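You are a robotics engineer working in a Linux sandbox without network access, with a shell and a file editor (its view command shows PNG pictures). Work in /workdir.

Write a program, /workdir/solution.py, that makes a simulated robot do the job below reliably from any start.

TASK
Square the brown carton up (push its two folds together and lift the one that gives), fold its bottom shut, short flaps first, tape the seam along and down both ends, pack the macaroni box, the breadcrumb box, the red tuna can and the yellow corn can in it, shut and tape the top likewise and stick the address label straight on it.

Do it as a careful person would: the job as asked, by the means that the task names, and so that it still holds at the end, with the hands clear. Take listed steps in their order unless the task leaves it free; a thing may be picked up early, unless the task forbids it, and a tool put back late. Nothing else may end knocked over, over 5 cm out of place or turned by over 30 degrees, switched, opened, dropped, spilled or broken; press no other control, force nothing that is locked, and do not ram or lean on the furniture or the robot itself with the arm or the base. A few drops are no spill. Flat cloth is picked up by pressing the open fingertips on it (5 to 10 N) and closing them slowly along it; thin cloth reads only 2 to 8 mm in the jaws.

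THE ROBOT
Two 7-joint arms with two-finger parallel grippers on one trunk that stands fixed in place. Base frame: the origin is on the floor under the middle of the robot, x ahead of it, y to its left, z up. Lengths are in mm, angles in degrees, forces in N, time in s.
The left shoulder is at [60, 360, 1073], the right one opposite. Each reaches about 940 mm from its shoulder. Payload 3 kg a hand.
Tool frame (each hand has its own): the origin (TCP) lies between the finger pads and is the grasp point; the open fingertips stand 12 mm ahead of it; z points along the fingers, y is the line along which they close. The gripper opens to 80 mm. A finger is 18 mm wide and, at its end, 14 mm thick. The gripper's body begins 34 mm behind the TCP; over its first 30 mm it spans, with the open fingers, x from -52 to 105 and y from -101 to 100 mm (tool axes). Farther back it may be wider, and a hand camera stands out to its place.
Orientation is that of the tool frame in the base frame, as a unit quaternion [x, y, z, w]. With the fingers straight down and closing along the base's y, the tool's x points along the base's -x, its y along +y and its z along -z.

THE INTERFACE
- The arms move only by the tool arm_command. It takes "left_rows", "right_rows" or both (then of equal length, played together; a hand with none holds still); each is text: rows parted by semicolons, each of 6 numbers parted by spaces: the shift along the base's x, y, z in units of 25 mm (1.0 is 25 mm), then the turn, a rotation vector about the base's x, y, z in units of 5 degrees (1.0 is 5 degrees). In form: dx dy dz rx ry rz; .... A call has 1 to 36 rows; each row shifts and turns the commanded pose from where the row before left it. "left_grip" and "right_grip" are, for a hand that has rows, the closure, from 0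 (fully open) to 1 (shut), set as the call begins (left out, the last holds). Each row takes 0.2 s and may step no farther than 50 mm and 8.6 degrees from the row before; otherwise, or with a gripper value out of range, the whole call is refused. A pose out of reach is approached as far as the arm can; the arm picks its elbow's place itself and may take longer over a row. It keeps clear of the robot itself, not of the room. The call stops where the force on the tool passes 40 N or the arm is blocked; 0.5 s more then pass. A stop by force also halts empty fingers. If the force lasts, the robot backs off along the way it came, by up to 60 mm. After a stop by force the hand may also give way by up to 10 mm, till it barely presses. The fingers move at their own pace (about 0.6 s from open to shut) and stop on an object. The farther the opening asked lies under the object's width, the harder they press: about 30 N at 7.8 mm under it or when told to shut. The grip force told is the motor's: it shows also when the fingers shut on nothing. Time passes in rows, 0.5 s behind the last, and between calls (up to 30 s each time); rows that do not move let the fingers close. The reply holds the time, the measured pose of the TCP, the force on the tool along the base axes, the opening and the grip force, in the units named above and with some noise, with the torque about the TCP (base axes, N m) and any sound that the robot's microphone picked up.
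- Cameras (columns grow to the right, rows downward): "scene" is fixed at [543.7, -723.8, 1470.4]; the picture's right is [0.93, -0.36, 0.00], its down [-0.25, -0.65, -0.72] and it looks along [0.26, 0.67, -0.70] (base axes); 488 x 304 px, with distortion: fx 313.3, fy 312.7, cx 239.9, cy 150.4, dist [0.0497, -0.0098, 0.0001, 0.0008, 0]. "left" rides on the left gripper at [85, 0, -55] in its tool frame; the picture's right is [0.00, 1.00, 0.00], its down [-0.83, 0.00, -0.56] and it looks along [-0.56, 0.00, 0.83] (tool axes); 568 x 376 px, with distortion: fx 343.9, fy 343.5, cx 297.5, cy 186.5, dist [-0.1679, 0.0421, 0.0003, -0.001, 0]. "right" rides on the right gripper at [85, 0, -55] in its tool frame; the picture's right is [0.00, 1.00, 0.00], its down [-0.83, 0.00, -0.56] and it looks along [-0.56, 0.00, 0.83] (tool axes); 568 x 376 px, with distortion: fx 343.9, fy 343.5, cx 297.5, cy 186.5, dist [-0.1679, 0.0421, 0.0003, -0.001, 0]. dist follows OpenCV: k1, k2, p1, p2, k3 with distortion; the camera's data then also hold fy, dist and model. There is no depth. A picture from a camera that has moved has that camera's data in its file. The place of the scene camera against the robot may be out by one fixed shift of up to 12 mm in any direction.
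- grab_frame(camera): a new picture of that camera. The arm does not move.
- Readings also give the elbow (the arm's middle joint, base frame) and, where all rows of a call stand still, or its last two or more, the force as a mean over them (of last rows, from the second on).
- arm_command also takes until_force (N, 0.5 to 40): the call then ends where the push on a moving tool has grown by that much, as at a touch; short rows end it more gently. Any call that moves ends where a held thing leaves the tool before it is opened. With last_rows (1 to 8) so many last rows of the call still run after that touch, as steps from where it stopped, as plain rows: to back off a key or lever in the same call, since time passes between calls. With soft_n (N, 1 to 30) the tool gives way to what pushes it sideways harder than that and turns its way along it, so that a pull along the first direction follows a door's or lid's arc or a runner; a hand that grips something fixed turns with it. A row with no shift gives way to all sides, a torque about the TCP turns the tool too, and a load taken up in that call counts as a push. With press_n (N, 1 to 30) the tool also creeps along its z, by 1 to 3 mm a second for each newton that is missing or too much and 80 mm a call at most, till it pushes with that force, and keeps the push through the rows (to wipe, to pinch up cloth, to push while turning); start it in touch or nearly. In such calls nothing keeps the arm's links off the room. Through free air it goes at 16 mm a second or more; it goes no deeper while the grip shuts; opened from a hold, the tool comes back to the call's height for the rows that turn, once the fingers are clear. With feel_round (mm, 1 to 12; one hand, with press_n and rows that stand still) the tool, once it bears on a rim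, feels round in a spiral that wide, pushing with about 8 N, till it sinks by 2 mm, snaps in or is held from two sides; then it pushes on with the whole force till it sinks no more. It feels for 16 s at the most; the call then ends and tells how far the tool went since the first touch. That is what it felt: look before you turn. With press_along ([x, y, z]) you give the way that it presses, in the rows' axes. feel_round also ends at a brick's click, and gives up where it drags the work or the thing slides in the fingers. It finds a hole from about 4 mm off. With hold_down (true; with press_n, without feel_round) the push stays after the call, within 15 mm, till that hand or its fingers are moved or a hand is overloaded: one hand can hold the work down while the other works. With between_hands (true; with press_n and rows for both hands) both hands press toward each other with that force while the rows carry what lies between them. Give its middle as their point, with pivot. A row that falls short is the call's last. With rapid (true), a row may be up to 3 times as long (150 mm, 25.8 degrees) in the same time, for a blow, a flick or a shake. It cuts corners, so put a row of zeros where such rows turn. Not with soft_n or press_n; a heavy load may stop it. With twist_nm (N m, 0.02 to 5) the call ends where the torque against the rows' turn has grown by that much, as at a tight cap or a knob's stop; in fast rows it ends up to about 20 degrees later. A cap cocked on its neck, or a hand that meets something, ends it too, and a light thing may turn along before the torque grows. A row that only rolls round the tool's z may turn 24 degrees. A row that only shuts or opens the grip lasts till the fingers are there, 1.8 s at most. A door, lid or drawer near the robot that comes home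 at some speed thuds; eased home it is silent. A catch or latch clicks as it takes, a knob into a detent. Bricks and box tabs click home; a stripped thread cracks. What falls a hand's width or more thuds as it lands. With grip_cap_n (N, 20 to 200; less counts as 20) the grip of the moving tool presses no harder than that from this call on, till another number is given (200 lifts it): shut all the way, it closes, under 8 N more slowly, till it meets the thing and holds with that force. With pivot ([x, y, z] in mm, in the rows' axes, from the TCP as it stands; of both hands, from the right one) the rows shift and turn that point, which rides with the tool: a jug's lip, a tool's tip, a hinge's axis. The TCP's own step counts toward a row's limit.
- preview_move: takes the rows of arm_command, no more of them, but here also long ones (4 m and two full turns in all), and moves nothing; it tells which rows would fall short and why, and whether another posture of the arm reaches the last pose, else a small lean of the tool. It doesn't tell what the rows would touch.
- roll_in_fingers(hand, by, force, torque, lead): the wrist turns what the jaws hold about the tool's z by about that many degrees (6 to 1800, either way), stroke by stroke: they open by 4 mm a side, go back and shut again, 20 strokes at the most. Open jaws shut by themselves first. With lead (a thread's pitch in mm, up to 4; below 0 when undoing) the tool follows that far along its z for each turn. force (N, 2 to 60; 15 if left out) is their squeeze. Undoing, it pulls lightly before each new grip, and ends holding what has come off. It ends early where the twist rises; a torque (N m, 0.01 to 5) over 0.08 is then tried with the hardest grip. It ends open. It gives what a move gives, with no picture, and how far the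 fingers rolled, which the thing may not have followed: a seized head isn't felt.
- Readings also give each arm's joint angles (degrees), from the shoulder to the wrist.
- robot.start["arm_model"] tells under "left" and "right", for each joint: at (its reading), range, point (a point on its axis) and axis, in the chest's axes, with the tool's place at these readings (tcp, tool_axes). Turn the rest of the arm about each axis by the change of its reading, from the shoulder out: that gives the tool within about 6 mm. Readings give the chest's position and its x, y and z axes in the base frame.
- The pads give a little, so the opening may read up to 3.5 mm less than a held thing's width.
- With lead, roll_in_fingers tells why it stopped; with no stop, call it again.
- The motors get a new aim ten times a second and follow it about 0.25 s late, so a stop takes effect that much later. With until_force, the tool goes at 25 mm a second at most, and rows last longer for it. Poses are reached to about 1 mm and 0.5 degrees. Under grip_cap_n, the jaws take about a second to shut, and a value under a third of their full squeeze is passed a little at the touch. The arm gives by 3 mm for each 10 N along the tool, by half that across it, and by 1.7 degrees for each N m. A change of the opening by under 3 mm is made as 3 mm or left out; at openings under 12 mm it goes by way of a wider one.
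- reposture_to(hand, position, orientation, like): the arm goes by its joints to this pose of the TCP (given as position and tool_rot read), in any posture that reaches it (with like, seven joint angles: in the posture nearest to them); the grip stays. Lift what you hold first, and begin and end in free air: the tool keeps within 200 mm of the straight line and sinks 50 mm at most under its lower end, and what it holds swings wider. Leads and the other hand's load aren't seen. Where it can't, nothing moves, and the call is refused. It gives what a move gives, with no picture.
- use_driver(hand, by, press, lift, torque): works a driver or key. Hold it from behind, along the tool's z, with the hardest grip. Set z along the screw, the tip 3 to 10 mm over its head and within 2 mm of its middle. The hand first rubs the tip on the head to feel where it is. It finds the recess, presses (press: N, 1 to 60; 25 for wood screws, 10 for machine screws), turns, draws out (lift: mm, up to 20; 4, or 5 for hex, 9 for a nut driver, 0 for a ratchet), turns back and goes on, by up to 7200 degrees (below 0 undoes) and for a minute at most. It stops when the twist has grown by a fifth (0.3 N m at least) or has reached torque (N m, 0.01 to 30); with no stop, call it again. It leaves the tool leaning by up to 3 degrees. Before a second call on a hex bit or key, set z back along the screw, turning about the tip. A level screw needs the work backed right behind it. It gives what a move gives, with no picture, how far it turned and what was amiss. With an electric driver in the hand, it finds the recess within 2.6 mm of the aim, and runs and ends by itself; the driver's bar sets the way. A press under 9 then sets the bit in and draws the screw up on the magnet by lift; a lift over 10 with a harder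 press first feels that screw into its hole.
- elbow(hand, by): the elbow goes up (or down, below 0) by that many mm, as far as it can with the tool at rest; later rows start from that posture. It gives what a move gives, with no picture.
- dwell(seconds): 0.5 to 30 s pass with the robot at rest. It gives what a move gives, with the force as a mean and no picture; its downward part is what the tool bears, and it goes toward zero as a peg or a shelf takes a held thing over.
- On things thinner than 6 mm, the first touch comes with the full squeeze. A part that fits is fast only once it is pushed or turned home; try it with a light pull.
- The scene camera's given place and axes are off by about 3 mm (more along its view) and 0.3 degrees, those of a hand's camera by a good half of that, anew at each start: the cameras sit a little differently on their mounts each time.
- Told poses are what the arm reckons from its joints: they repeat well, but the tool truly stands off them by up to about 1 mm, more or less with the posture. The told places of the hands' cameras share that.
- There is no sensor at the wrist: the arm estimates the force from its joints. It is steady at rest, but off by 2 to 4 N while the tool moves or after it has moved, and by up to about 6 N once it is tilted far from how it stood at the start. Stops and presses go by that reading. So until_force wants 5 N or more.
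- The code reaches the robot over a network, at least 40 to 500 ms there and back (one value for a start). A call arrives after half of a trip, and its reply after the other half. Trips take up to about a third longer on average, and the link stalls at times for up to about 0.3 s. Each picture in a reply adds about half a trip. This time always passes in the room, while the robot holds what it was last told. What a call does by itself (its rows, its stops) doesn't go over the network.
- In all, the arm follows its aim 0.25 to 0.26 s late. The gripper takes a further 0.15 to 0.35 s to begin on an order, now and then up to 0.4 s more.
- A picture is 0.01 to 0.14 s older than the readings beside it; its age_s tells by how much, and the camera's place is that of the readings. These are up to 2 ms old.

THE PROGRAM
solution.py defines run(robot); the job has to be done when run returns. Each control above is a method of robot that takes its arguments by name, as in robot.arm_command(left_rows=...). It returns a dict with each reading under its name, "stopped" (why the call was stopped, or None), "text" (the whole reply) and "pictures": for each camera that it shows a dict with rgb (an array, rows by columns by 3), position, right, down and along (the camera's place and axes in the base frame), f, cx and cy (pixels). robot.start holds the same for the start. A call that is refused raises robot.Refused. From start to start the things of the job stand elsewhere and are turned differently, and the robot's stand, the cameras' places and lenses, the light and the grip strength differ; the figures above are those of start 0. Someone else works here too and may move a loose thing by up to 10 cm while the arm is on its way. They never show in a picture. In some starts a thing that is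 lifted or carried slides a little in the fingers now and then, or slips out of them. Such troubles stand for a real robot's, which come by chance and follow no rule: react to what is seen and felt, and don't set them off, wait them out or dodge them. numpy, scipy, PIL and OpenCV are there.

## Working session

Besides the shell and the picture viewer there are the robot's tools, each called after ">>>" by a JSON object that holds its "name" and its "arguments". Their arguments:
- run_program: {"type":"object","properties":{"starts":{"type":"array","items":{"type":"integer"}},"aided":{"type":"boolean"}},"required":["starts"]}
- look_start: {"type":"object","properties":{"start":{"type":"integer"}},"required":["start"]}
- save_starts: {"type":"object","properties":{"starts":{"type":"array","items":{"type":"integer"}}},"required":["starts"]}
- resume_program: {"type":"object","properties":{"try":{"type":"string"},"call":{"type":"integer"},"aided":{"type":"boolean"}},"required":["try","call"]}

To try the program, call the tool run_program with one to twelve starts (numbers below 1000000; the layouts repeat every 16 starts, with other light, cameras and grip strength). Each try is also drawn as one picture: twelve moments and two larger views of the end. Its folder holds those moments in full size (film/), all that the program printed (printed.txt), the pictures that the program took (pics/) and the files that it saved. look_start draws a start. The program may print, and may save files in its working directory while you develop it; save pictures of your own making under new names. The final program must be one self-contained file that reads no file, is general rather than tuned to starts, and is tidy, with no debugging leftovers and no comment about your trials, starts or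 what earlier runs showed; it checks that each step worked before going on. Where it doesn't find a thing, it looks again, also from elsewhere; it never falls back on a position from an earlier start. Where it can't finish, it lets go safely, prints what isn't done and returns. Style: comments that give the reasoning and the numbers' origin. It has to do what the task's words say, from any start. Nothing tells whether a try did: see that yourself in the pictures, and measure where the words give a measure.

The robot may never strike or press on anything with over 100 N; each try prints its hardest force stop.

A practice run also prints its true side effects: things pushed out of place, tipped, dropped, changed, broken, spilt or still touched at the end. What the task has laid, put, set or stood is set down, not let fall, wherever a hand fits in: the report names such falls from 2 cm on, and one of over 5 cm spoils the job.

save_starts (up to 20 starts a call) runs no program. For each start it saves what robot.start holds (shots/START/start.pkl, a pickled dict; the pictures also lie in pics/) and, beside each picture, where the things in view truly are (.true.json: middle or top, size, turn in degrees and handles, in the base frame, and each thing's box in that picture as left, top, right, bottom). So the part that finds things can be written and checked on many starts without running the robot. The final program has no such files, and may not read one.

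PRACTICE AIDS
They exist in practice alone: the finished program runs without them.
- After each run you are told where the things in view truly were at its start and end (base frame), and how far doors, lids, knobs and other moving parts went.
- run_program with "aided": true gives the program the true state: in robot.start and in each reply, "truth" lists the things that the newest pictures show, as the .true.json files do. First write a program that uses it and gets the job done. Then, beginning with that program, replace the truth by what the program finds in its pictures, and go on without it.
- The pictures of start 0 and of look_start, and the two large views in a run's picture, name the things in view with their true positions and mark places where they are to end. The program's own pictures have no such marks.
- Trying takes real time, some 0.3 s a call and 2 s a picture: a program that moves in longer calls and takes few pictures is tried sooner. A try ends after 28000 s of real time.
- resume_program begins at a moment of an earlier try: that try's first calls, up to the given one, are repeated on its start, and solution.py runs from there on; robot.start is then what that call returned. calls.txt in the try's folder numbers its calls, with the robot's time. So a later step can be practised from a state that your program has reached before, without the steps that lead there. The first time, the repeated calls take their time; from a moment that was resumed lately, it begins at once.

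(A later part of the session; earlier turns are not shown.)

>>> {"name": "run_program", "arguments": {"starts": [700,701,702,703,704,705,706,707,708,709,710,711]}}

```text
start 700: the program ran to its end; ended at 867 s after 365 calls; force stops 0; side effects: none; picture: runs/107_start700/film.png
truly, at the start (base frame, mm): brown carton middle [709.0, -301.0, 752.0], turned -71.0 degrees; macaroni box middle [929.0, -192.0, 770.0], turned -105.0 degrees; brown carton inside top [667.0, -316.0, 828.0], turned -71.0 degrees; breadcrumb box middle [927.0, -381.0, 767.0], turned -129.0 degrees; red tuna can middle [639.0, -111.0, 769.0], turned 110.0 degrees; yellow corn can middle [671.0, 27.0, 771.0], turned -119.0 degrees; address label middle [875.0, -5.0, 825.0], turned -88.0 degrees; brown carton back bottom flap middle [675.0, -472.0, 761.0], turned to 0.0 degrees (shut 90.0, open 0.0); brown carton right bottom flap middle [690.0, -504.0, 754.0], turned to -0.0 degrees (shut 90.0, open 0.0); brown carton front bottom flap middle [626.0, -330.0, 752.0], turned to 0.0 degrees (shut 90.0, open 0.0); brown carton left bottom flap middle [618.0, -296.0, 758.0], turned to 0.0 degrees (shut 90.0, open 0.0); label feeder middle [901.0, -4.0, 787.0], turned -88.0 degrees; brown carton back wall middle [759.0, -443.0, 761.0], turned to 178.0 degrees (shut 90.0, open 0.0); brown carton left wall middle [698.0, -268.0, 758.0], turned to 2.0 degrees (shut 90.0, open 0.0)
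truly, at the end (base frame, mm): brown carton middle [673.0, -250.0, 802.0], turned 178.0 degrees; address label middle [672.0, -134.0, 855.0], turned -91.0 degrees; brown carton right top flap middle [598.0, -170.0, 849.0], turned to 89.8 degrees (shut 90.0, open 0.0); brown carton back top flap middle [670.0, -134.0, 853.0], turned to 90.2 degrees (shut 90.0, open 0.0); brown carton front top flap middle [674.0, -211.0, 853.0], turned to 90.2 degrees (shut 90.0, open 0.0); brown carton right wall middle [560.0, -170.0, 802.0], turned to 87.9 degrees (shut 90.0, open 0.0); brown carton back wall middle [671.0, -96.0, 802.0], turned to 92.1 degrees (shut 90.0, open 0.0); brown carton left top flap middle [746.0, -176.0, 849.0], turned to 89.8 degrees (shut 90.0, open 0.0); brown carton left wall middle [784.0, -176.0, 802.0], turned to 87.9 degrees (shut 90.0, open 0.0)
truly, parts that move: brown carton back bottom flap turns from 90 (shut) to 0 (open) degrees: 0 at the start, -62 to 90.3 on the way, 90 at the end; brown carton right bottom flap turns from 90 (shut) to 0 (open) degrees: -0 at the start, -1.5 to 128.4 on the way, 89.7 at the end; brown carton front bottom flap turns from 90 (shut) to 0 (open) degrees: 0 at the start, -61.3 to 90.3 on the way, 90 at the end; brown carton left bottom flap turns from 90 (shut) to 0 (open) degrees: 0 at the start, 0 to 123.5 on the way, 89.7 at the end; brown carton back wall turns from 90 (shut) to 0 (open) degrees: 178 at the start, 45 to 178 on the way, 92.1 at the end; brown carton left wall turns from 90 (shut) to 0 (open) degrees: 2 at the start, 2 to 135 on the way, 87.9 at the end; brown carton left top flap turns from 90 (shut) to 0 (open) degrees: 0 at the start, 0 to 110.6 on the way, 89.8 at the end; brown carton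 front top flap turns from 90 (shut) to 0 (open) degrees: 0 at the start, -81.8 to 90.3 on the way, 90.2 at the end
The carton is packed, taped and labelled.

start 701: the program ran to its end; ended at 914 s after 365 calls; force stops 0; side effects: none; picture: runs/107_start701/film.png
truly, at the start (base frame, mm): brown carton middle [732.0, -185.0, 752.0], turned -95.0 degrees; macaroni box middle [910.0, -82.0, 770.0], turned 84.0 degrees; brown carton inside top [687.0, -181.0, 828.0], turned -95.0 degrees; breadcrumb box middle [894.0, -229.0, 767.0], turned 75.0 degrees; red tuna can middle [650.0, 51.0, 769.0], turned 90.0 degrees; yellow corn can middle [742.0, -2.0, 771.0], turned 24.0 degrees; address label middle [902.0, 76.0, 825.0], turned -109.0 degrees; brown carton back bottom flap middle [629.0, -326.0, 761.0], turned to 0.0 degrees (shut 90.0, open 0.0); brown carton front bottom flap middle [643.0, -177.0, 752.0], turned to 0.0 degrees (shut 90.0, open 0.0); brown carton right bottom flap middle [630.0, -362.0, 754.0], turned to -0.0 degrees (shut 90.0, open 0.0); brown carton left bottom flap middle [651.0, -142.0, 758.0], turned to 0.0 degrees (shut 90.0, open 0.0); brown carton back wall middle [718.0, -335.0, 761.0], turned to 178.0 degrees (shut 90.0, open 0.0); brown carton right wall middle [715.0, -370.0, 754.0], turned to 2.0 degrees (shut 90.0, open 0.0); brown carton left wall middle [735.0, -150.0, 758.0], turned to 2.0 degrees (shut 90.0, open 0.0); brown carton back top flap middle [806.0, -343.0, 761.0], turned to 0.0 degrees (shut 90.0, open 0.0); brown carton front top flap middle [820.0, -194.0, 752.0], turned to 0.0 degrees (shut 90.0, open 0.0)
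truly, at the end (base frame, mm): brown carton middle [668.0, -251.0, 802.0], turned 178.0 degrees; address label middle [666.0, -138.0, 855.0], turned -91.0 degrees; brown carton right top flap middle [593.0, -171.0, 849.0], turned to 89.9 degrees (shut 90.0, open 0.0); brown carton back top flap middle [665.0, -136.0, 853.0], turned to 90.2 degrees (shut 90.0, open 0.0); brown carton front top flap middle [669.0, -213.0, 853.0], turned to 90.2 degrees (shut 90.0, open 0.0); brown carton right wall middle [555.0, -171.0, 802.0], turned to 87.6 degrees (shut 90.0, open 0.0); brown carton back wall middle [666.0, -98.0, 802.0], turned to 92.4 degrees (shut 90.0, open 0.0); brown carton left top flap middle [740.0, -178.0, 849.0], turned to 89.9 degrees (shut 90.0, open 0.0); brown carton left wall middle [779.0, -177.0, 802.0], turned to 87.6 degrees (shut 90.0, open 0.0)
truly, parts that move: brown carton back bottom flap turns from 90 (shut) to 0 (open) degrees: 0 at the start, -62.5 to 90.3 on the way, 90 at the end; brown carton front bottom flap turns from 90 (shut) to 0 (open) degrees: 0 at the start, -63 to 90.3 on the way, 90 at the end; brown carton right bottom flap turns from 90 (shut) to 0 (open) degrees: -0 at the start, -0.3 to 127.1 on the way, 89.7 at the end; brown carton left bottom flap turns from 90 (shut) to 0 (open) degrees: 0 at the start, 0 to 125 on the way, 89.7 at the end; brown carton back wall turns from 90 (shut) to 0 (open) degrees: 178 at the start, 45 to 178 on the way, 92.4 at the end; brown carton right wall turns from 90 (shut) to 0 (open) degrees: 2 at the start, 2 to 135 on the way, 87.6 at the end; brown carton left wall turns from 90 (shut) to 0 (open) degrees: 2 at the start, 2 to 135 on the way, 87.6 at the end; brown carton back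 top flap turns from 90 (shut) to 0 (open) degrees: 0 at the start, -83.3 to 90.3 on the way, 90.2 at the end
The carton is packed, taped and labelled.

start 702: the program ran to its end; ended at 860 s after 367 calls; force stops 0; side effects: none; picture: runs/107_start702/film.png
truly, at the start (base frame, mm): brown carton middle [723.0, -225.0, 752.0], turned -90.0 degrees; macaroni box middle [900.0, -194.0, 770.0], turned 89.0 degrees; brown carton inside top [678.0, -225.0, 828.0], turned -90.0 degrees; breadcrumb box middle [900.0, -381.0, 767.0], turned 116.0 degrees; red tuna can middle [606.0, 68.0, 769.0], turned 83.0 degrees; yellow corn can middle [596.0, -59.0, 771.0], turned -109.0 degrees; address label middle [848.0, 45.0, 825.0], turned -90.0 degrees; brown carton back bottom flap middle [634.0, -375.0, 761.0], turned to 0.0 degrees (shut 90.0, open 0.0); brown carton front bottom flap middle [634.0, -225.0, 752.0], turned to 0.0 degrees (shut 90.0, open 0.0); brown carton left bottom flap middle [638.0, -190.0, 758.0], turned to 0.0 degrees (shut 90.0, open 0.0); brown carton back wall middle [723.0, -375.0, 761.0], turned to 178.0 degrees (shut 90.0, open 0.0); brown carton left wall middle [723.0, -190.0, 758.0], turned to 2.0 degrees (shut 90.0, open 0.0)
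truly, at the end (base frame, mm): brown carton middle [681.0, -252.0, 802.0], turned 179.0 degrees; address label middle [676.0, -140.0, 855.0], turned -91.0 degrees; brown carton right top flap middle [607.0, -173.0, 849.0], turned to 89.9 degrees (shut 90.0, open 0.0); brown carton back top flap middle [679.0, -136.0, 853.0], turned to 90.2 degrees (shut 90.0, open 0.0); brown carton front top flap middle [682.0, -213.0, 853.0], turned to 90.2 degrees (shut 90.0, open 0.0); brown carton right wall middle [568.0, -173.0, 802.0], turned to 88.4 degrees (shut 90.0, open 0.0); brown carton back wall middle [679.0, -98.0, 802.0], turned to 91.6 degrees (shut 90.0, open 0.0); brown carton left top flap middle [754.0, -177.0, 849.0], turned to 89.9 degrees (shut 90.0, open 0.0); brown carton left wall middle [792.0, -176.0, 802.0], turned to 88.4 degrees (shut 90.0, open 0.0)
truly, parts that move: brown carton back bottom flap turns from 90 (shut) to 0 (open) degrees: 0 at the start, -63.6 to 90.3 on the way, 90 at the end; brown carton front bottom flap turns from 90 (shut) to 0 (open) degrees: 0 at the start, -64.6 to 90.3 on the way, 90 at the end; brown carton left bottom flap turns from 90 (shut) to 0 (open) degrees: 0 at the start, 0 to 128.2 on the way, 89.7 at the end; brown carton back wall turns from 90 (shut) to 0 (open) degrees: 178 at the start, 45 to 178 on the way, 91.6 at the end; brown carton left wall turns from 90 (shut) to 0 (open) degrees: 2 at the start, 2 to 135 on the way, 88.4 at the end; brown carton back top flap turns from 90 (shut) to 0 (open) degrees: 0 at the start, -83.6 to 90.3 on the way, 90.2 at the end; brown carton left top flap turns from 90 (shut) to 0 (open) degrees: 0 at the start, 0 to 113.3 on the way, 89.9 at the end; brown carton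 front top flap turns from 90 (shut) to 0 (open) degrees: 0 at the start, -83.4 to 90.3 on the way, 90.2 at the end
The carton is packed, taped and labelled.

start 703: the program ran to its end; ended at 953 s after 387 calls; force stops 0; side effects: none; picture: runs/107_start703/film.png
truly, at the start (base frame, mm): brown carton middle [711.0, -248.0, 752.0], turned -105.0 degrees; macaroni box middle [895.0, -99.0, 770.0], turned -86.0 degrees; brown carton inside top [668.0, -237.0, 828.0], turned -105.0 degrees; breadcrumb box middle [905.0, -251.0, 767.0], turned -78.0 degrees; red tuna can middle [766.0, -46.0, 769.0], turned 28.0 degrees; yellow corn can middle [737.0, 47.0, 771.0], turned 3.0 degrees; address label middle [878.0, 40.0, 825.0], turned -83.0 degrees; brown carton back bottom flap middle [587.0, -370.0, 761.0], turned to 0.0 degrees (shut 90.0, open 0.0); brown carton front bottom flap middle [625.0, -225.0, 752.0], turned to 0.0 degrees (shut 90.0, open 0.0); brown carton back wall middle [673.0, -393.0, 761.0], turned to 178.0 degrees (shut 90.0, open 0.0); brown carton left bottom flap middle [638.0, -193.0, 758.0], turned to 0.0 degrees (shut 90.0, open 0.0); label feeder middle [904.0, 43.0, 787.0], turned -83.0 degrees; brown carton left wall middle [720.0, -214.0, 758.0], turned to 2.0 degrees (shut 90.0, open 0.0); brown carton back top flap middle [759.0, -416.0, 761.0], turned to 0.0 degrees (shut 90.0, open 0.0); brown carton front top flap middle [797.0, -271.0, 752.0], turned to 0.0 degrees (shut 90.0, open 0.0); brown carton left top flap middle [802.0, -236.0, 758.0], turned to 0.0 degrees (shut 90.0, open 0.0)
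truly, at the end (base frame, mm): brown carton middle [690.0, -251.0, 802.0], turned 179.0 degrees; address label middle [688.0, -138.0, 855.0], turned -92.0 degrees; brown carton right top flap middle [615.0, -172.0, 849.0], turned to 89.9 degrees (shut 90.0, open 0.0); brown carton back top flap middle [687.0, -136.0, 853.0], turned to 90.2 degrees (shut 90.0, open 0.0); brown carton front top flap middle [691.0, -213.0, 853.0], turned to 90.2 degrees (shut 90.0, open 0.0); brown carton right wall middle [577.0, -172.0, 802.0], turned to 88.0 degrees (shut 90.0, open 0.0); brown carton back wall middle [688.0, -98.0, 802.0], turned to 92.0 degrees (shut 90.0, open 0.0); brown carton left top flap middle [763.0, -177.0, 849.0], turned to 89.9 degrees (shut 90.0, open 0.0); brown carton left wall middle [801.0, -176.0, 802.0], turned to 88.0 degrees (shut 90.0, open 0.0)
truly, parts that move: brown carton back bottom flap turns from 90 (shut) to 0 (open) degrees: 0 at the start, -62.7 to 90.3 on the way, 90 at the end; brown carton front bottom flap turns from 90 (shut) to 0 (open) degrees: 0 at the start, -63.7 to 90.3 on the way, 90 at the end; brown carton back wall turns from 90 (shut) to 0 (open) degrees: 178 at the start, 45 to 178 on the way, 92 at the end; brown carton left bottom flap turns from 90 (shut) to 0 (open) degrees: 0 at the start, 0 to 122.8 on the way, 89.7 at the end; brown carton left wall turns from 90 (shut) to 0 (open) degrees: 2 at the start, 2 to 135 on the way, 88 at the end; brown carton back top flap turns from 90 (shut) to 0 (open) degrees: 0 at the start, -81.6 to 90.3 on the way, 90.2 at the end; brown carton front top flap turns from 90 (shut) to 0 (open) degrees: 0 at the start, -82.9 to 90.3 on the way, 90.2 at the end; brown carton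 left top flap turns from 90 (shut) to 0 (open) degrees: 0 at the start, 0 to 115.4 on the way, 89.9 at the end
The right hand has lost what it held.
The carton is packed, taped and labelled.

start 704: the program ran to its end; ended at 1074 s after 371 calls; force stops 0; side effects: none; picture: runs/107_start704/film.png
truly, at the start (base frame, mm): brown carton middle [718.0, -132.0, 752.0], turned -92.0 degrees; macaroni box middle [911.0, -155.0, 770.0], turned 178.0 degrees; brown carton inside top [673.0, -130.0, 828.0], turned -92.0 degrees; breadcrumb box middle [900.0, -293.0, 767.0], turned -114.0 degrees; red tuna can middle [740.0, 151.0, 769.0], turned 91.0 degrees; yellow corn can middle [752.0, 65.0, 771.0], turned -135.0 degrees; address label middle [853.0, 63.0, 825.0], turned -94.0 degrees; brown carton back bottom flap middle [623.0, -278.0, 761.0], turned to 0.0 degrees (shut 90.0, open 0.0); brown carton front bottom flap middle [629.0, -128.0, 752.0], turned to 0.0 degrees (shut 90.0, open 0.0); brown carton back wall middle [711.0, -281.0, 761.0], turned to 178.0 degrees (shut 90.0, open 0.0); brown carton left bottom flap middle [634.0, -93.0, 758.0], turned to 0.0 degrees (shut 90.0, open 0.0); brown carton left wall middle [719.0, -96.0, 758.0], turned to 2.0 degrees (shut 90.0, open 0.0); brown carton back top flap middle [800.0, -285.0, 761.0], turned to 0.0 degrees (shut 90.0, open 0.0); red tape gun middle [772.0, -467.0, 779.0], turned 15.0 degrees; brown carton front top flap middle [807.0, -135.0, 752.0], turned to 0.0 degrees (shut 90.0, open 0.0); brown carton left top flap middle [804.0, -100.0, 758.0], turned to 0.0 degrees (shut 90.0, open 0.0)
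truly, at the end (base frame, mm): brown carton middle [676.0, -209.0, 802.0], turned 179.0 degrees; address label middle [675.0, -99.0, 855.0], turned -92.0 degrees; brown carton right top flap middle [601.0, -129.0, 849.0], turned to 89.9 degrees (shut 90.0, open 0.0); brown carton back top flap middle [672.0, -94.0, 853.0], turned to 90.2 degrees (shut 90.0, open 0.0); brown carton front top flap middle [677.0, -171.0, 853.0], turned to 90.2 degrees (shut 90.0, open 0.0); brown carton right wall middle [563.0, -130.0, 802.0], turned to 87.5 degrees (shut 90.0, open 0.0); brown carton back wall middle [673.0, -55.0, 802.0], turned to 92.5 degrees (shut 90.0, open 0.0); brown carton left top flap middle [748.0, -135.0, 849.0], turned to 89.9 degrees (shut 90.0, open 0.0); brown carton left wall middle [786.0, -134.0, 802.0], turned to 87.4 degrees (shut 90.0, open 0.0)
truly, parts that move: brown carton back bottom flap turns from 90 (shut) to 0 (open) degrees: 0 at the start, -63 to 90.3 on the way, 90 at the end; brown carton front bottom flap turns from 90 (shut) to 0 (open) degrees: 0 at the start, -63.1 to 90.3 on the way, 90 at the end; brown carton back wall turns from 90 (shut) to 0 (open) degrees: 178 at the start, 45 to 178 on the way, 92.5 at the end; brown carton left bottom flap turns from 90 (shut) to 0 (open) degrees: 0 at the start, 0 to 125 on the way, 89.7 at the end; brown carton left wall turns from 90 (shut) to 0 (open) degrees: 2 at the start, 2 to 135 on the way, 87.4 at the end; brown carton back top flap turns from 90 (shut) to 0 (open) degrees: 0 at the start, -82.7 to 90.3 on the way, 90.2 at the end; brown carton front top flap turns from 90 (shut) to 0 (open) degrees: 0 at the start, -82.7 to 90.3 on the way, 90.2 at the end; brown carton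 left top flap turns from 90 (shut) to 0 (open) degrees: 0 at the start, 0 to 113.8 on the way, 89.9 at the end
The carton is packed, taped and labelled.

start 705: the program ran to its end; ended at 961 s after 415 calls; force stops 0; side effects: none; picture: runs/107_start705/film.png
truly, at the start (base frame, mm): brown carton middle [723.0, -275.0, 752.0], turned -90.0 degrees; macaroni box middle [915.0, -227.0, 770.0], turned -168.0 degrees; brown carton inside top [678.0, -275.0, 828.0], turned -90.0 degrees; breadcrumb box middle [909.0, -411.0, 767.0], turned -99.0 degrees; red tuna can middle [589.0, -2.0, 769.0], turned 174.0 degrees; yellow corn can middle [741.0, -17.0, 771.0], turned 44.0 degrees; address label middle [848.0, -5.0, 825.0], turned -90.0 degrees; label feeder middle [874.0, -5.0, 787.0], turned -90.0 degrees; brown carton back bottom flap middle [634.0, -425.0, 761.0], turned to 0.0 degrees (shut 90.0, open 0.0); brown carton front bottom flap middle [634.0, -275.0, 752.0], turned to 0.0 degrees (shut 90.0, open 0.0); brown carton left bottom flap middle [638.0, -240.0, 758.0], turned to 0.0 degrees (shut 90.0, open 0.0); brown carton left wall middle [723.0, -240.0, 758.0], turned to 2.0 degrees (shut 90.0, open 0.0); brown carton right bottom flap middle [638.0, -460.0, 754.0], turned to -0.0 degrees (shut 90.0, open 0.0); brown carton left top flap middle [808.0, -240.0, 758.0], turned to 0.0 degrees (shut 90.0, open 0.0); brown carton front top flap middle [812.0, -275.0, 752.0], turned to 0.0 degrees (shut 90.0, open 0.0); brown carton back wall middle [723.0, -425.0, 761.0], turned to 178.0 degrees (shut 90.0, open 0.0)
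truly, at the end (base frame, mm): brown carton middle [680.0, -256.0, 802.0], turned 179.0 degrees; address label middle [676.0, -146.0, 855.0], turned -91.0 degrees; brown carton right top flap middle [604.0, -176.0, 849.0], turned to 89.9 degrees (shut 90.0, open 0.0); brown carton back top flap middle [675.0, -140.0, 853.0], turned to 90.2 degrees (shut 90.0, open 0.0); brown carton front top flap middle [680.0, -218.0, 853.0], turned to 90.2 degrees (shut 90.0, open 0.0); brown carton right wall middle [566.0, -177.0, 802.0], turned to 87.5 degrees (shut 90.0, open 0.0); brown carton back wall middle [676.0, -102.0, 802.0], turned to 92.5 degrees (shut 90.0, open 0.0); brown carton left top flap middle [751.0, -182.0, 849.0], turned to 89.9 degrees (shut 90.0, open 0.0); brown carton left wall middle [790.0, -181.0, 802.0], turned to 87.5 degrees (shut 90.0, open 0.0)
truly, parts that move: brown carton back bottom flap turns from 90 (shut) to 0 (open) degrees: 0 at the start, -62.5 to 90.3 on the way, 90 at the end; brown carton front bottom flap turns from 90 (shut) to 0 (open) degrees: 0 at the start, -63.4 to 90.3 on the way, 90 at the end; brown carton left bottom flap turns from 90 (shut) to 0 (open) degrees: 0 at the start, 0 to 126.7 on the way, 89.7 at the end; brown carton left wall turns from 90 (shut) to 0 (open) degrees: 2 at the start, 2 to 135 on the way, 87.5 at the end; brown carton right bottom flap turns from 90 (shut) to 0 (open) degrees: -0 at the start, -3.4 to 128 on the way, 89.7 at the end; brown carton left top flap turns from 90 (shut) to 0 (open) degrees: 0 at the start, 0 to 112.2 on the way, 89.9 at the end; brown carton front top flap turns from 90 (shut) to 0 (open) degrees: 0 at the start, -82.3 to 90.3 on the way, 90.2 at the end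; brown carton back wall turns from 90 (shut) to 0 (open) degrees: 178 at the start, 45 to 178 on the way, 92.5 at the end
The carton is packed, taped and labelled.

start 706: the program ran to its end; ended at 899 s after 355 calls; force stops 0; side effects: none; picture: runs/107_start706/film.png
truly, at the start (base frame, mm): brown carton middle [688.0, -141.0, 752.0], turned -74.0 degrees; macaroni box middle [721.0, 25.0, 770.0], turned 3.0 degrees; brown carton inside top [646.0, -153.0, 828.0], turned -74.0 degrees; breadcrumb box middle [924.0, -219.0, 767.0], turned 150.0 degrees; red tuna can middle [631.0, 216.0, 769.0], turned 33.0 degrees; yellow corn can middle [762.0, 115.0, 771.0], turned -27.0 degrees; address label middle [879.0, 51.0, 825.0], turned -105.0 degrees; brown carton front bottom flap middle [603.0, -166.0, 752.0], turned to 0.0 degrees (shut 90.0, open 0.0); brown carton back bottom flap middle [646.0, -310.0, 761.0], turned to 0.0 degrees (shut 90.0, open 0.0); brown carton left bottom flap middle [597.0, -131.0, 758.0], turned to 0.0 degrees (shut 90.0, open 0.0); brown carton right bottom flap middle [659.0, -342.0, 754.0], turned to -0.0 degrees (shut 90.0, open 0.0); brown carton back wall middle [731.0, -284.0, 761.0], turned to 178.0 degrees (shut 90.0, open 0.0); brown carton left wall middle [678.0, -107.0, 758.0], turned to 2.0 degrees (shut 90.0, open 0.0); brown carton right wall middle [741.0, -318.0, 754.0], turned to 2.0 degrees (shut 90.0, open 0.0); label feeder middle [904.0, 44.0, 787.0], turned -105.0 degrees; brown carton left top flap middle [760.0, -83.0, 758.0], turned to 0.0 degrees (shut 90.0, open 0.0)
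truly, at the end (base frame, mm): brown carton middle [678.0, -214.0, 802.0], turned 178.0 degrees; address label middle [678.0, -103.0, 855.0], turned -92.0 degrees; brown carton right top flap middle [605.0, -133.0, 849.0], turned to 89.8 degrees (shut 90.0, open 0.0); brown carton back top flap middle [677.0, -99.0, 853.0], turned to 90.1 degrees (shut 90.0, open 0.0); brown carton front top flap middle [680.0, -176.0, 853.0], turned to 90.1 degrees (shut 90.0, open 0.0); brown carton right wall middle [566.0, -133.0, 802.0], turned to 87.5 degrees (shut 90.0, open 0.0); brown carton back wall middle [678.0, -61.0, 802.0], turned to 92.5 degrees (shut 90.0, open 0.0); brown carton left top flap middle [752.0, -142.0, 849.0], turned to 89.8 degrees (shut 90.0, open 0.0); brown carton left wall middle [790.0, -142.0, 802.0], turned to 87.5 degrees (shut 90.0, open 0.0)
truly, parts that move: brown carton front bottom flap turns from 90 (shut) to 0 (open) degrees: 0 at the start, -64.4 to 90.3 on the way, 90 at the end; brown carton back bottom flap turns from 90 (shut) to 0 (open) degrees: 0 at the start, -63.6 to 90.3 on the way, 90 at the end; brown carton left bottom flap turns from 90 (shut) to 0 (open) degrees: 0 at the start, 0 to 128.3 on the way, 89.7 at the end; brown carton right bottom flap turns from 90 (shut) to 0 (open) degrees: -0 at the start, -1.1 to 127.9 on the way, 89.7 at the end; brown carton back wall turns from 90 (shut) to 0 (open) degrees: 178 at the start, 45 to 178 on the way, 92.5 at the end; brown carton left wall turns from 90 (shut) to 0 (open) degrees: 2 at the start, 2 to 135 on the way, 87.5 at the end; brown carton right wall turns from 90 (shut) to 0 (open) degrees: 2 at the start, 2 to 135 on the way, 87.5 at the end; brown carton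 left top flap turns from 90 (shut) to 0 (open) degrees: 0 at the start, 0 to 114.1 on the way, 89.8 at the end
The right hand has lost what it held.
The right hand has lost what it held.
The carton is packed, taped and labelled.

start 707: the program ran to its end; ended at 932 s after 357 calls; force stops 0; side effects: none; picture: runs/107_start707/film.png
truly, at the start (base frame, mm): brown carton middle [723.0, -25.0, 752.0], turned -90.0 degrees; macaroni box middle [893.0, 37.0, 770.0], turned 79.0 degrees; brown carton inside top [678.0, -25.0, 828.0], turned -90.0 degrees; breadcrumb box middle [928.0, -194.0, 767.0], turned -89.0 degrees; red tuna can middle [689.0, 276.0, 769.0], turned 143.0 degrees; yellow corn can middle [588.0, 251.0, 771.0], turned 16.0 degrees; address label middle [848.0, 245.0, 825.0], turned -90.0 degrees; brown carton back bottom flap middle [634.0, -175.0, 761.0], turned to 0.0 degrees (shut 90.0, open 0.0); brown carton back wall middle [723.0, -175.0, 761.0], turned to 178.0 degrees (shut 90.0, open 0.0); brown carton front bottom flap middle [634.0, -25.0, 752.0], turned to 0.0 degrees (shut 90.0, open 0.0); brown carton back top flap middle [812.0, -175.0, 761.0], turned to 0.0 degrees (shut 90.0, open 0.0); brown carton left bottom flap middle [638.0, 10.0, 758.0], turned to 0.0 degrees (shut 90.0, open 0.0); brown carton left wall middle [723.0, 10.0, 758.0], turned to 2.0 degrees (shut 90.0, open 0.0); brown carton front top flap middle [812.0, -25.0, 752.0], turned to 0.0 degrees (shut 90.0, open 0.0); red tape gun middle [747.0, -396.0, 779.0], turned 10.0 degrees; brown carton left top flap middle [808.0, 10.0, 758.0], turned to 0.0 degrees (shut 90.0, open 0.0)
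truly, at the end (base frame, mm): brown carton middle [668.0, -98.0, 802.0], turned 178.0 degrees; address label middle [665.0, 14.0, 855.0], turned -92.0 degrees; brown carton right top flap middle [594.0, -17.0, 849.0], turned to 89.9 degrees (shut 90.0, open 0.0); brown carton back top flap middle [666.0, 18.0, 853.0], turned to 90.2 degrees (shut 90.0, open 0.0); brown carton front top flap middle [669.0, -60.0, 853.0], turned to 90.2 degrees (shut 90.0, open 0.0); brown carton right wall middle [556.0, -17.0, 802.0], turned to 87.7 degrees (shut 90.0, open 0.0); brown carton back wall middle [668.0, 56.0, 802.0], turned to 92.3 degrees (shut 90.0, open 0.0); brown carton left top flap middle [741.0, -25.0, 849.0], turned to 89.9 degrees (shut 90.0, open 0.0); brown carton left wall middle [780.0, -25.0, 802.0], turned to 87.7 degrees (shut 90.0, open 0.0)
truly, parts that move: brown carton back bottom flap turns from 90 (shut) to 0 (open) degrees: 0 at the start, -63.1 to 90.3 on the way, 90 at the end; brown carton back wall turns from 90 (shut) to 0 (open) degrees: 178 at the start, 45 to 178 on the way, 92.3 at the end; brown carton front bottom flap turns from 90 (shut) to 0 (open) degrees: 0 at the start, -63.4 to 90.3 on the way, 90 at the end; brown carton back top flap turns from 90 (shut) to 0 (open) degrees: 0 at the start, -82.8 to 90.3 on the way, 90.2 at the end; brown carton left bottom flap turns from 90 (shut) to 0 (open) degrees: 0 at the start, 0 to 127.3 on the way, 89.7 at the end; brown carton left wall turns from 90 (shut) to 0 (open) degrees: 2 at the start, 2 to 135 on the way, 87.7 at the end; brown carton front top flap turns from 90 (shut) to 0 (open) degrees: 0 at the start, -82.7 to 90.3 on the way, 90.2 at the end; brown carton left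 top flap turns from 90 (shut) to 0 (open) degrees: 0 at the start, 0 to 113.3 on the way, 89.9 at the end
The carton is packed, taped and labelled.

start 708: the program ran to its end; ended at 690 s after 288 calls; force stops 0; side effects: kit tuna on the floor; kit tuna was dropped, not set down; picture: runs/107_start708/film.png
truly, at the start (base frame, mm): brown carton middle [723.0, -325.0, 752.0], turned -90.0 degrees; macaroni box middle [924.0, -263.0, 770.0], turned -142.0 degrees; brown carton inside top [678.0, -325.0, 828.0], turned -90.0 degrees; breadcrumb box middle [924.0, -450.0, 767.0], turned 175.0 degrees; red tuna can middle [765.0, -9.0, 769.0], turned 10.0 degrees; yellow corn can middle [605.0, -130.0, 771.0], turned -32.0 degrees; address label middle [848.0, -55.0, 825.0], turned -90.0 degrees; label feeder middle [874.0, -55.0, 787.0], turned -90.0 degrees; brown carton back bottom flap middle [634.0, -475.0, 761.0], turned to 0.0 degrees (shut 90.0, open 0.0); brown carton right bottom flap middle [638.0, -510.0, 754.0], turned to -0.0 degrees (shut 90.0, open 0.0); brown carton front bottom flap middle [634.0, -325.0, 752.0], turned to 0.0 degrees (shut 90.0, open 0.0); brown carton left bottom flap middle [638.0, -290.0, 758.0], turned to 0.0 degrees (shut 90.0, open 0.0); brown carton left wall middle [723.0, -290.0, 758.0], turned to 2.0 degrees (shut 90.0, open 0.0); brown carton back wall middle [723.0, -475.0, 761.0], turned to 178.0 degrees (shut 90.0, open 0.0); brown carton right wall middle [723.0, -510.0, 754.0], turned to 2.0 degrees (shut 90.0, open 0.0); brown carton left top flap middle [808.0, -290.0, 758.0], turned to 0.0 degrees (shut 90.0, open 0.0)
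truly, at the end (base frame, mm): brown carton middle [678.0, -264.0, 802.0], turned 178.0 degrees; macaroni box middle [753.0, -177.0, 777.0], turned -92.0 degrees; breadcrumb box middle [674.0, -182.0, 771.0], turned 89.0 degrees; red tuna can middle [757.0, 611.0, 19.0], turned 73.0 degrees; yellow corn can middle [584.0, 10.0, 771.0], turned -22.0 degrees; address label middle [848.0, -55.0, 825.0], turned -90.0 degrees; brown carton back top flap middle [677.0, -83.0, 880.0], turned to -45.5 degrees (shut 90.0, open 0.0); brown carton front top flap middle [678.0, -291.0, 880.0], turned to -46.0 degrees (shut 90.0, open 0.0); brown carton right top flap middle [565.0, -184.0, 887.0], turned to -0.7 degrees (shut 90.0, open 0.0); brown carton back wall middle [677.0, -110.0, 802.0], turned to 92.5 degrees (shut 90.0, open 0.0); red tape gun middle [752.0, -695.0, 779.0], turned 10.0 degrees
truly, parts that move: brown carton back bottom flap turns from 90 (shut) to 0 (open) degrees: 0 at the start, -62.9 to 90.3 on the way, 90.1 at the end; brown carton right bottom flap turns from 90 (shut) to 0 (open) degrees: -0 at the start, -1.4 to 125.5 on the way, 89.8 at the end; brown carton front bottom flap turns from 90 (shut) to 0 (open) degrees: 0 at the start, -63.8 to 90.3 on the way, 90.1 at the end; brown carton left bottom flap turns from 90 (shut) to 0 (open) degrees: 0 at the start, 0 to 123.8 on the way, 89.8 at the end; brown carton left wall turns from 90 (shut) to 0 (open) degrees: 2 at the start, 2 to 135 on the way, 87.5 at the end; brown carton back wall turns from 90 (shut) to 0 (open) degrees: 178 at the start, 45 to 178 on the way, 92.5 at the end; brown carton right wall turns from 90 (shut) to 0 (open) degrees: 2 at the start, 2 to 135 on the way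, 87.5 at the end; brown carton left top flap turns from 90 (shut) to 0 (open) degrees: 0 at the start, 0 to 1.4 on the way, 1.1 at the end
The left hand has lost what it held.
The right hand has lost what it held.
The left hand has lost what it held.
Could not pack the tuna can: did not see the tuna can.
Not done: pack the tuna can; pack the corn can; shut the top; tape the top; stick the label on.

start 709: the program ran to its end; ended at 943 s after 365 calls; force stops 0; side effects: none; picture: runs/107_start709/film.png
truly, at the start (base frame, mm): macaroni box middle [919.0, -110.0, 770.0], turned 51.0 degrees; brown carton inside top [678.0, -225.0, 828.0], turned -90.0 degrees; breadcrumb box middle [939.0, -292.0, 767.0], turned -68.0 degrees; red tuna can middle [752.0, 11.0, 769.0], turned -93.0 degrees; yellow corn can middle [634.0, 60.0, 771.0], turned 133.0 degrees; address label middle [848.0, 45.0, 825.0], turned -90.0 degrees; brown carton back bottom flap middle [634.0, -375.0, 761.0], turned to 0.0 degrees (shut 90.0, open 0.0); brown carton front bottom flap middle [634.0, -225.0, 752.0], turned to 0.0 degrees (shut 90.0, open 0.0); brown carton left bottom flap middle [638.0, -190.0, 758.0], turned to 0.0 degrees (shut 90.0, open 0.0); brown carton right bottom flap middle [638.0, -410.0, 754.0], turned to -0.0 degrees (shut 90.0, open 0.0); brown carton back wall middle [723.0, -375.0, 761.0], turned to 178.0 degrees (shut 90.0, open 0.0); brown carton left wall middle [723.0, -190.0, 758.0], turned to 2.0 degrees (shut 90.0, open 0.0); brown carton right wall middle [723.0, -411.0, 754.0], turned to 2.0 degrees (shut 90.0, open 0.0); brown carton back top flap middle [812.0, -375.0, 761.0], turned to 0.0 degrees (shut 90.0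, open 0.0); brown carton front top flap middle [812.0, -225.0, 752.0], turned to 0.0 degrees (shut 90.0, open 0.0); brown carton left top flap middle [808.0, -190.0, 758.0], turned to 0.0 degrees (shut 90.0, open 0.0)
truly, at the end (base frame, mm): brown carton middle [678.0, -251.0, 802.0], turned 179.0 degrees; address label middle [672.0, -138.0, 855.0], turned -91.0 degrees; brown carton right top flap middle [602.0, -171.0, 849.0], turned to 89.9 degrees (shut 90.0, open 0.0); brown carton back top flap middle [674.0, -135.0, 853.0], turned to 90.2 degrees (shut 90.0, open 0.0); brown carton front top flap middle [678.0, -213.0, 853.0], turned to 90.2 degrees (shut 90.0, open 0.0); brown carton right wall middle [564.0, -172.0, 802.0], turned to 87.6 degrees (shut 90.0, open 0.0); brown carton back wall middle [674.0, -97.0, 802.0], turned to 92.4 degrees (shut 90.0, open 0.0); brown carton left top flap middle [750.0, -177.0, 849.0], turned to 89.9 degrees (shut 90.0, open 0.0); brown carton left wall middle [788.0, -176.0, 802.0], turned to 87.6 degrees (shut 90.0, open 0.0)
truly, parts that move: brown carton back bottom flap turns from 90 (shut) to 0 (open) degrees: 0 at the start, -63.9 to 90.3 on the way, 90 at the end; brown carton front bottom flap turns from 90 (shut) to 0 (open) degrees: 0 at the start, -63.7 to 90.3 on the way, 90 at the end; brown carton left bottom flap turns from 90 (shut) to 0 (open) degrees: 0 at the start, 0 to 128.1 on the way, 89.7 at the end; brown carton right bottom flap turns from 90 (shut) to 0 (open) degrees: -0 at the start, -0.7 to 126.6 on the way, 89.7 at the end; brown carton back wall turns from 90 (shut) to 0 (open) degrees: 178 at the start, 45 to 178 on the way, 92.4 at the end; brown carton left wall turns from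 90 (shut) to 0 (open) degrees: 2 at the start, 2 to 135 on the way, 87.6 at the end; brown carton right wall turns from 90 (shut) to 0 (open) degrees: 2 at the start, 2 to 135 on the way, 87.6 at the end; brown carton back top flap turns from 90 (shut) to 0 (open) degrees: 0 at the start, -83.2 to 90.3 on the way, 90.2 at the end
The carton is packed, taped and labelled.

start 710: the program ran to its end; ended at 1156 s after 422 calls; force stops 0; side effects: none; picture: runs/107_start710/film.png
truly, at the start (base frame, mm): brown carton middle [661.0, -131.0, 752.0], turned -73.0 degrees; macaroni box middle [926.0, -165.0, 770.0], turned 75.0 degrees; brown carton inside top [618.0, -144.0, 828.0], turned -73.0 degrees; breadcrumb box middle [920.0, -310.0, 767.0], turned 9.0 degrees; red tuna can middle [783.0, 64.0, 769.0], turned -161.0 degrees; yellow corn can middle [700.0, 169.0, 771.0], turned -120.0 degrees; address label middle [888.0, 78.0, 825.0], turned -92.0 degrees; brown carton back bottom flap middle [619.0, -300.0, 761.0], turned to 0.0 degrees (shut 90.0, open 0.0); brown carton right bottom flap middle [632.0, -333.0, 754.0], turned to -0.0 degrees (shut 90.0, open 0.0); brown carton back wall middle [704.0, -275.0, 761.0], turned to 178.0 degrees (shut 90.0, open 0.0); brown carton front bottom flap middle [576.0, -157.0, 752.0], turned to 0.0 degrees (shut 90.0, open 0.0); brown carton back top flap middle [789.0, -250.0, 761.0], turned to 0.0 degrees (shut 90.0, open 0.0); label feeder middle [914.0, 77.0, 787.0], turned -92.0 degrees; brown carton left top flap middle [732.0, -73.0, 758.0], turned to 0.0 degrees (shut 90.0, open 0.0); brown carton left bottom flap middle [570.0, -122.0, 758.0], turned to 0.0 degrees (shut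 90.0, open 0.0); brown carton left wall middle [651.0, -98.0, 758.0], turned to 2.0 degrees (shut 90.0, open 0.0)
truly, at the end (base frame, mm): brown carton middle [676.0, -208.0, 802.0], turned 178.0 degrees; address label middle [674.0, -97.0, 855.0], turned -92.0 degrees; brown carton right top flap middle [602.0, -127.0, 849.0], turned to 89.9 degrees (shut 90.0, open 0.0); brown carton back top flap middle [674.0, -93.0, 853.0], turned to 90.2 degrees (shut 90.0, open 0.0); brown carton front top flap middle [677.0, -170.0, 853.0], turned to 90.2 degrees (shut 90.0, open 0.0); brown carton right wall middle [564.0, -127.0, 802.0], turned to 87.5 degrees (shut 90.0, open 0.0); brown carton back wall middle [675.0, -55.0, 802.0], turned to 92.5 degrees (shut 90.0, open 0.0); brown carton left top flap middle [749.0, -136.0, 849.0], turned to 89.9 degrees (shut 90.0, open 0.0); brown carton left wall middle [787.0, -136.0, 802.0], turned to 87.5 degrees (shut 90.0, open 0.0)
truly, parts that move: brown carton back bottom flap turns from 90 (shut) to 0 (open) degrees: 0 at the start, -63 to 90.3 on the way, 90 at the end; brown carton right bottom flap turns from 90 (shut) to 0 (open) degrees: -0 at the start, -1.9 to 128 on the way, 89.7 at the end; brown carton back wall turns from 90 (shut) to 0 (open) degrees: 178 at the start, 45 to 178 on the way, 92.5 at the end; brown carton front bottom flap turns from 90 (shut) to 0 (open) degrees: 0 at the start, -64.5 to 90.3 on the way, 90 at the end; brown carton back top flap turns from 90 (shut) to 0 (open) degrees: 0 at the start, -83.1 to 90.3 on the way, 90.2 at the end; brown carton left top flap turns from 90 (shut) to 0 (open) degrees: 0 at the start, 0 to 113.4 on the way, 89.9 at the end; brown carton left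 bottom flap turns from 90 (shut) to 0 (open) degrees: 0 at the start, 0 to 127.7 on the way, 89.7 at the end; brown carton left wall turns from 90 (shut) to 0 (open) degrees: 2 at the start, 2 to 135 on the way, 87.5 at the end
The right hand has lost what it held.
The carton is packed, taped and labelled.

start 711: the program ran to its end; ended at 902 s after 392 calls; force stops 0; side effects: none; picture: runs/107_start711/film.png
truly, at the start (base frame, mm): brown carton middle [735.0, -298.0, 752.0], turned -92.0 degrees; macaroni box middle [924.0, -172.0, 770.0], turned -70.0 degrees; brown carton inside top [690.0, -297.0, 828.0], turned -92.0 degrees; breadcrumb box middle [925.0, -388.0, 767.0], turned 1.0 degrees; red tuna can middle [634.0, -107.0, 769.0], turned 131.0 degrees; yellow corn can middle [668.0, 37.0, 771.0], turned -89.0 degrees; address label middle [839.0, -7.0, 825.0], turned -85.0 degrees; brown carton back bottom flap middle [641.0, -445.0, 761.0], turned to 0.0 degrees (shut 90.0, open 0.0); brown carton right bottom flap middle [644.0, -480.0, 754.0], turned to -0.0 degrees (shut 90.0, open 0.0); label feeder middle [865.0, -5.0, 787.0], turned -85.0 degrees; brown carton back wall middle [730.0, -448.0, 761.0], turned to 178.0 degrees (shut 90.0, open 0.0); brown carton right wall middle [729.0, -483.0, 754.0], turned to 2.0 degrees (shut 90.0, open 0.0); brown carton front bottom flap middle [646.0, -295.0, 752.0], turned to 0.0 degrees (shut 90.0, open 0.0); brown carton left bottom flap middle [651.0, -260.0, 758.0], turned to 0.0 degrees (shut 90.0, open 0.0); red tape gun middle [751.0, -632.0, 779.0], turned 17.0 degrees; brown carton left wall middle [736.0, -263.0, 758.0], turned to 2.0 degrees (shut 90.0,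 open 0.0)
truly, at the end (base frame, mm): brown carton middle [680.0, -252.0, 802.0], turned 179.0 degrees; address label middle [676.0, -140.0, 855.0], turned -91.0 degrees; brown carton right top flap middle [605.0, -172.0, 849.0], turned to 89.9 degrees (shut 90.0, open 0.0); brown carton back top flap middle [676.0, -136.0, 853.0], turned to 90.2 degrees (shut 90.0, open 0.0); brown carton front top flap middle [681.0, -214.0, 853.0], turned to 90.2 degrees (shut 90.0, open 0.0); brown carton right wall middle [566.0, -173.0, 802.0], turned to 87.4 degrees (shut 90.0, open 0.0); brown carton back wall middle [676.0, -98.0, 802.0], turned to 92.6 degrees (shut 90.0, open 0.0); brown carton left top flap middle [752.0, -178.0, 849.0], turned to 89.9 degrees (shut 90.0, open 0.0); brown carton left wall middle [790.0, -177.0, 802.0], turned to 87.4 degrees (shut 90.0, open 0.0)
truly, parts that move: brown carton back bottom flap turns from 90 (shut) to 0 (open) degrees: 0 at the start, -62.6 to 90.3 on the way, 90 at the end; brown carton right bottom flap turns from 90 (shut) to 0 (open) degrees: -0 at the start, -2.7 to 126.2 on the way, 89.7 at the end; brown carton back wall turns from 90 (shut) to 0 (open) degrees: 178 at the start, 45 to 178 on the way, 92.6 at the end; brown carton right wall turns from 90 (shut) to 0 (open) degrees: 2 at the start, 2 to 135 on the way, 87.4 at the end; brown carton front bottom flap turns from 90 (shut) to 0 (open) degrees: 0 at the start, -64 to 90.3 on the way, 90 at the end; brown carton left bottom flap turns from 90 (shut) to 0 (open) degrees: 0 at the start, 0 to 127.6 on the way, 89.7 at the end; brown carton left wall turns from 90 (shut) to 0 (open) degrees: 2 at the start, 2 to 135 on the way, 87.4 at the end; brown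 carton back top flap turns from 90 (shut) to 0 (open) degrees: 0 at the start, -82.9 to 90.3 on the way, 90.2 at the end
The right hand has lost what it held.
The right hand has lost what it held.
The carton is packed, taped and labelled.
```

```bash
cd /workdir && cp solution.py /tmp/final_v5.py && cat dev/ends.py && cat runs/107_start708/calls.txt | tail -50 | cut -c1-200; ls runs/107_start708/pics | tail -30
```

```text
#!/usr/bin/env python3
"""ends.py RUN: montage of the packed inside, the taped bottom and the finished top of each try (unaided ok)"""
import sys,glob,json,cv2,numpy as np,os
run=int(sys.argv[1]); tiles=[]
def meta(f): return json.load(open(f[:-4]+'.json'))
for d in sorted(glob.glob('/workdir/runs/%03d_start*'%run)):
    pics=sorted(glob.glob(d+'/pics/*_left.png')+glob.glob(d+'/pics/*_right.png'))
    left=[f for f in pics if 'left' in os.path.basename(f)]
    inside=[f for f in left if meta(f)['along'][2]<-0.97 and 1050<meta(f)['position'][2]<1120]
    last=[f for f in pics if 'right' in os.path.basename(f)][-1]
    near=[f for f in pics if 'right' in os.path.basename(f) and abs(meta(f)['along'][2]+0.574)<0.08 and meta(f)['along'][0]>0.7]
    row=[]
    for f,crop in ((inside[-1] if inside else None,(130,40,470,340)),(near[0] if near else None,(130,40,470,340)),(near[-1] if near else None,(130,40,470,340)),(last,(130,40,470,340))):
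        im=cv2.imread(f)[crop[1]:crop[3],crop[0]:crop[2]] if f else np.zeros((300,340,3),np.uint8)
        im=cv2.resize(im,None,fx=.6,fy=.6,interpolation=cv2.INTER_AREA); row.append(im)
    cv2.putText(row[0],d.split('start')[-1],(3,16),0,0.6,(0,255,255),2)
    tiles.append(np.hstack(row))
if len(tiles)%2: tiles.append(tiles[0]*0)
cv2.imwrite('/tmp/ends.png',np.vstack([np.hstack(tiles[i:i+2]) for i in range(0,len(tiles),2)]))
239 597.2 s grab_frame
240 597.6 s grab_frame
241 603.2 s arm_command
242 603.5 s grab_frame
243 607.8 s arm_command
244 608.0 s grab_frame
245 608.5 s grab_frame
246 613.0 s arm_command
247 613.3 s grab_frame
248 615.1 s arm_command
249 617.3 s arm_command
250 619.2 s arm_command
251 621.0 s arm_command
252 624.0 s arm_command
253 625.4 s arm_command
254 629.6 s arm_command
255 633.0 s arm_command
256 634.2 s arm_command
257 637.9 s arm_command
258 639.5 s arm_command
259 639.8 s grab_frame
260 644.7 s arm_command
261 645.6 s arm_command
262 647.6 s reposture_to
263 647.9 s grab_frame
264 648.3 s grab_frame
265 653.9 s arm_command
266 654.1 s grab_frame
267 655.9 s arm_command
268 658.5 s arm_command
269 660.2 s arm_command
270 662.2 s arm_command
271 664.0 s arm_command
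272 666.3 s arm_command
273 666.5 s grab_frame
274 670.7 s arm_command
275 670.9 s grab_frame
276 671.3 s grab_frame
277 674.2 s arm_command
278 674.5 s grab_frame
279 674.9 s grab_frame
280 678.2 s arm_command
281 678.5 s grab_frame
282 678.9 s grab_frame
283 680.0 s arm_command
284 682.0 s arm_command
285 684.7 s arm_command
286 686.4 s arm_command
287 688.4 s arm_command
288 690.3 s arm_command
284_right.json
284_right.png
286_left.json
286_left.png
287_right.json
287_right.png
289_right.json
289_right.png
302_right.json
302_right.png
306_left.json
306_left.png
307_right.json
307_right.png
309_left.json
309_left.png
317_left.json
317_left.png
319_left.json
319_left.png
320_right.json
320_right.png
322_left.json
322_left.png
323_right.json
323_right.png
325_left.json
325_left.png
326_right.json
326_right.png
```

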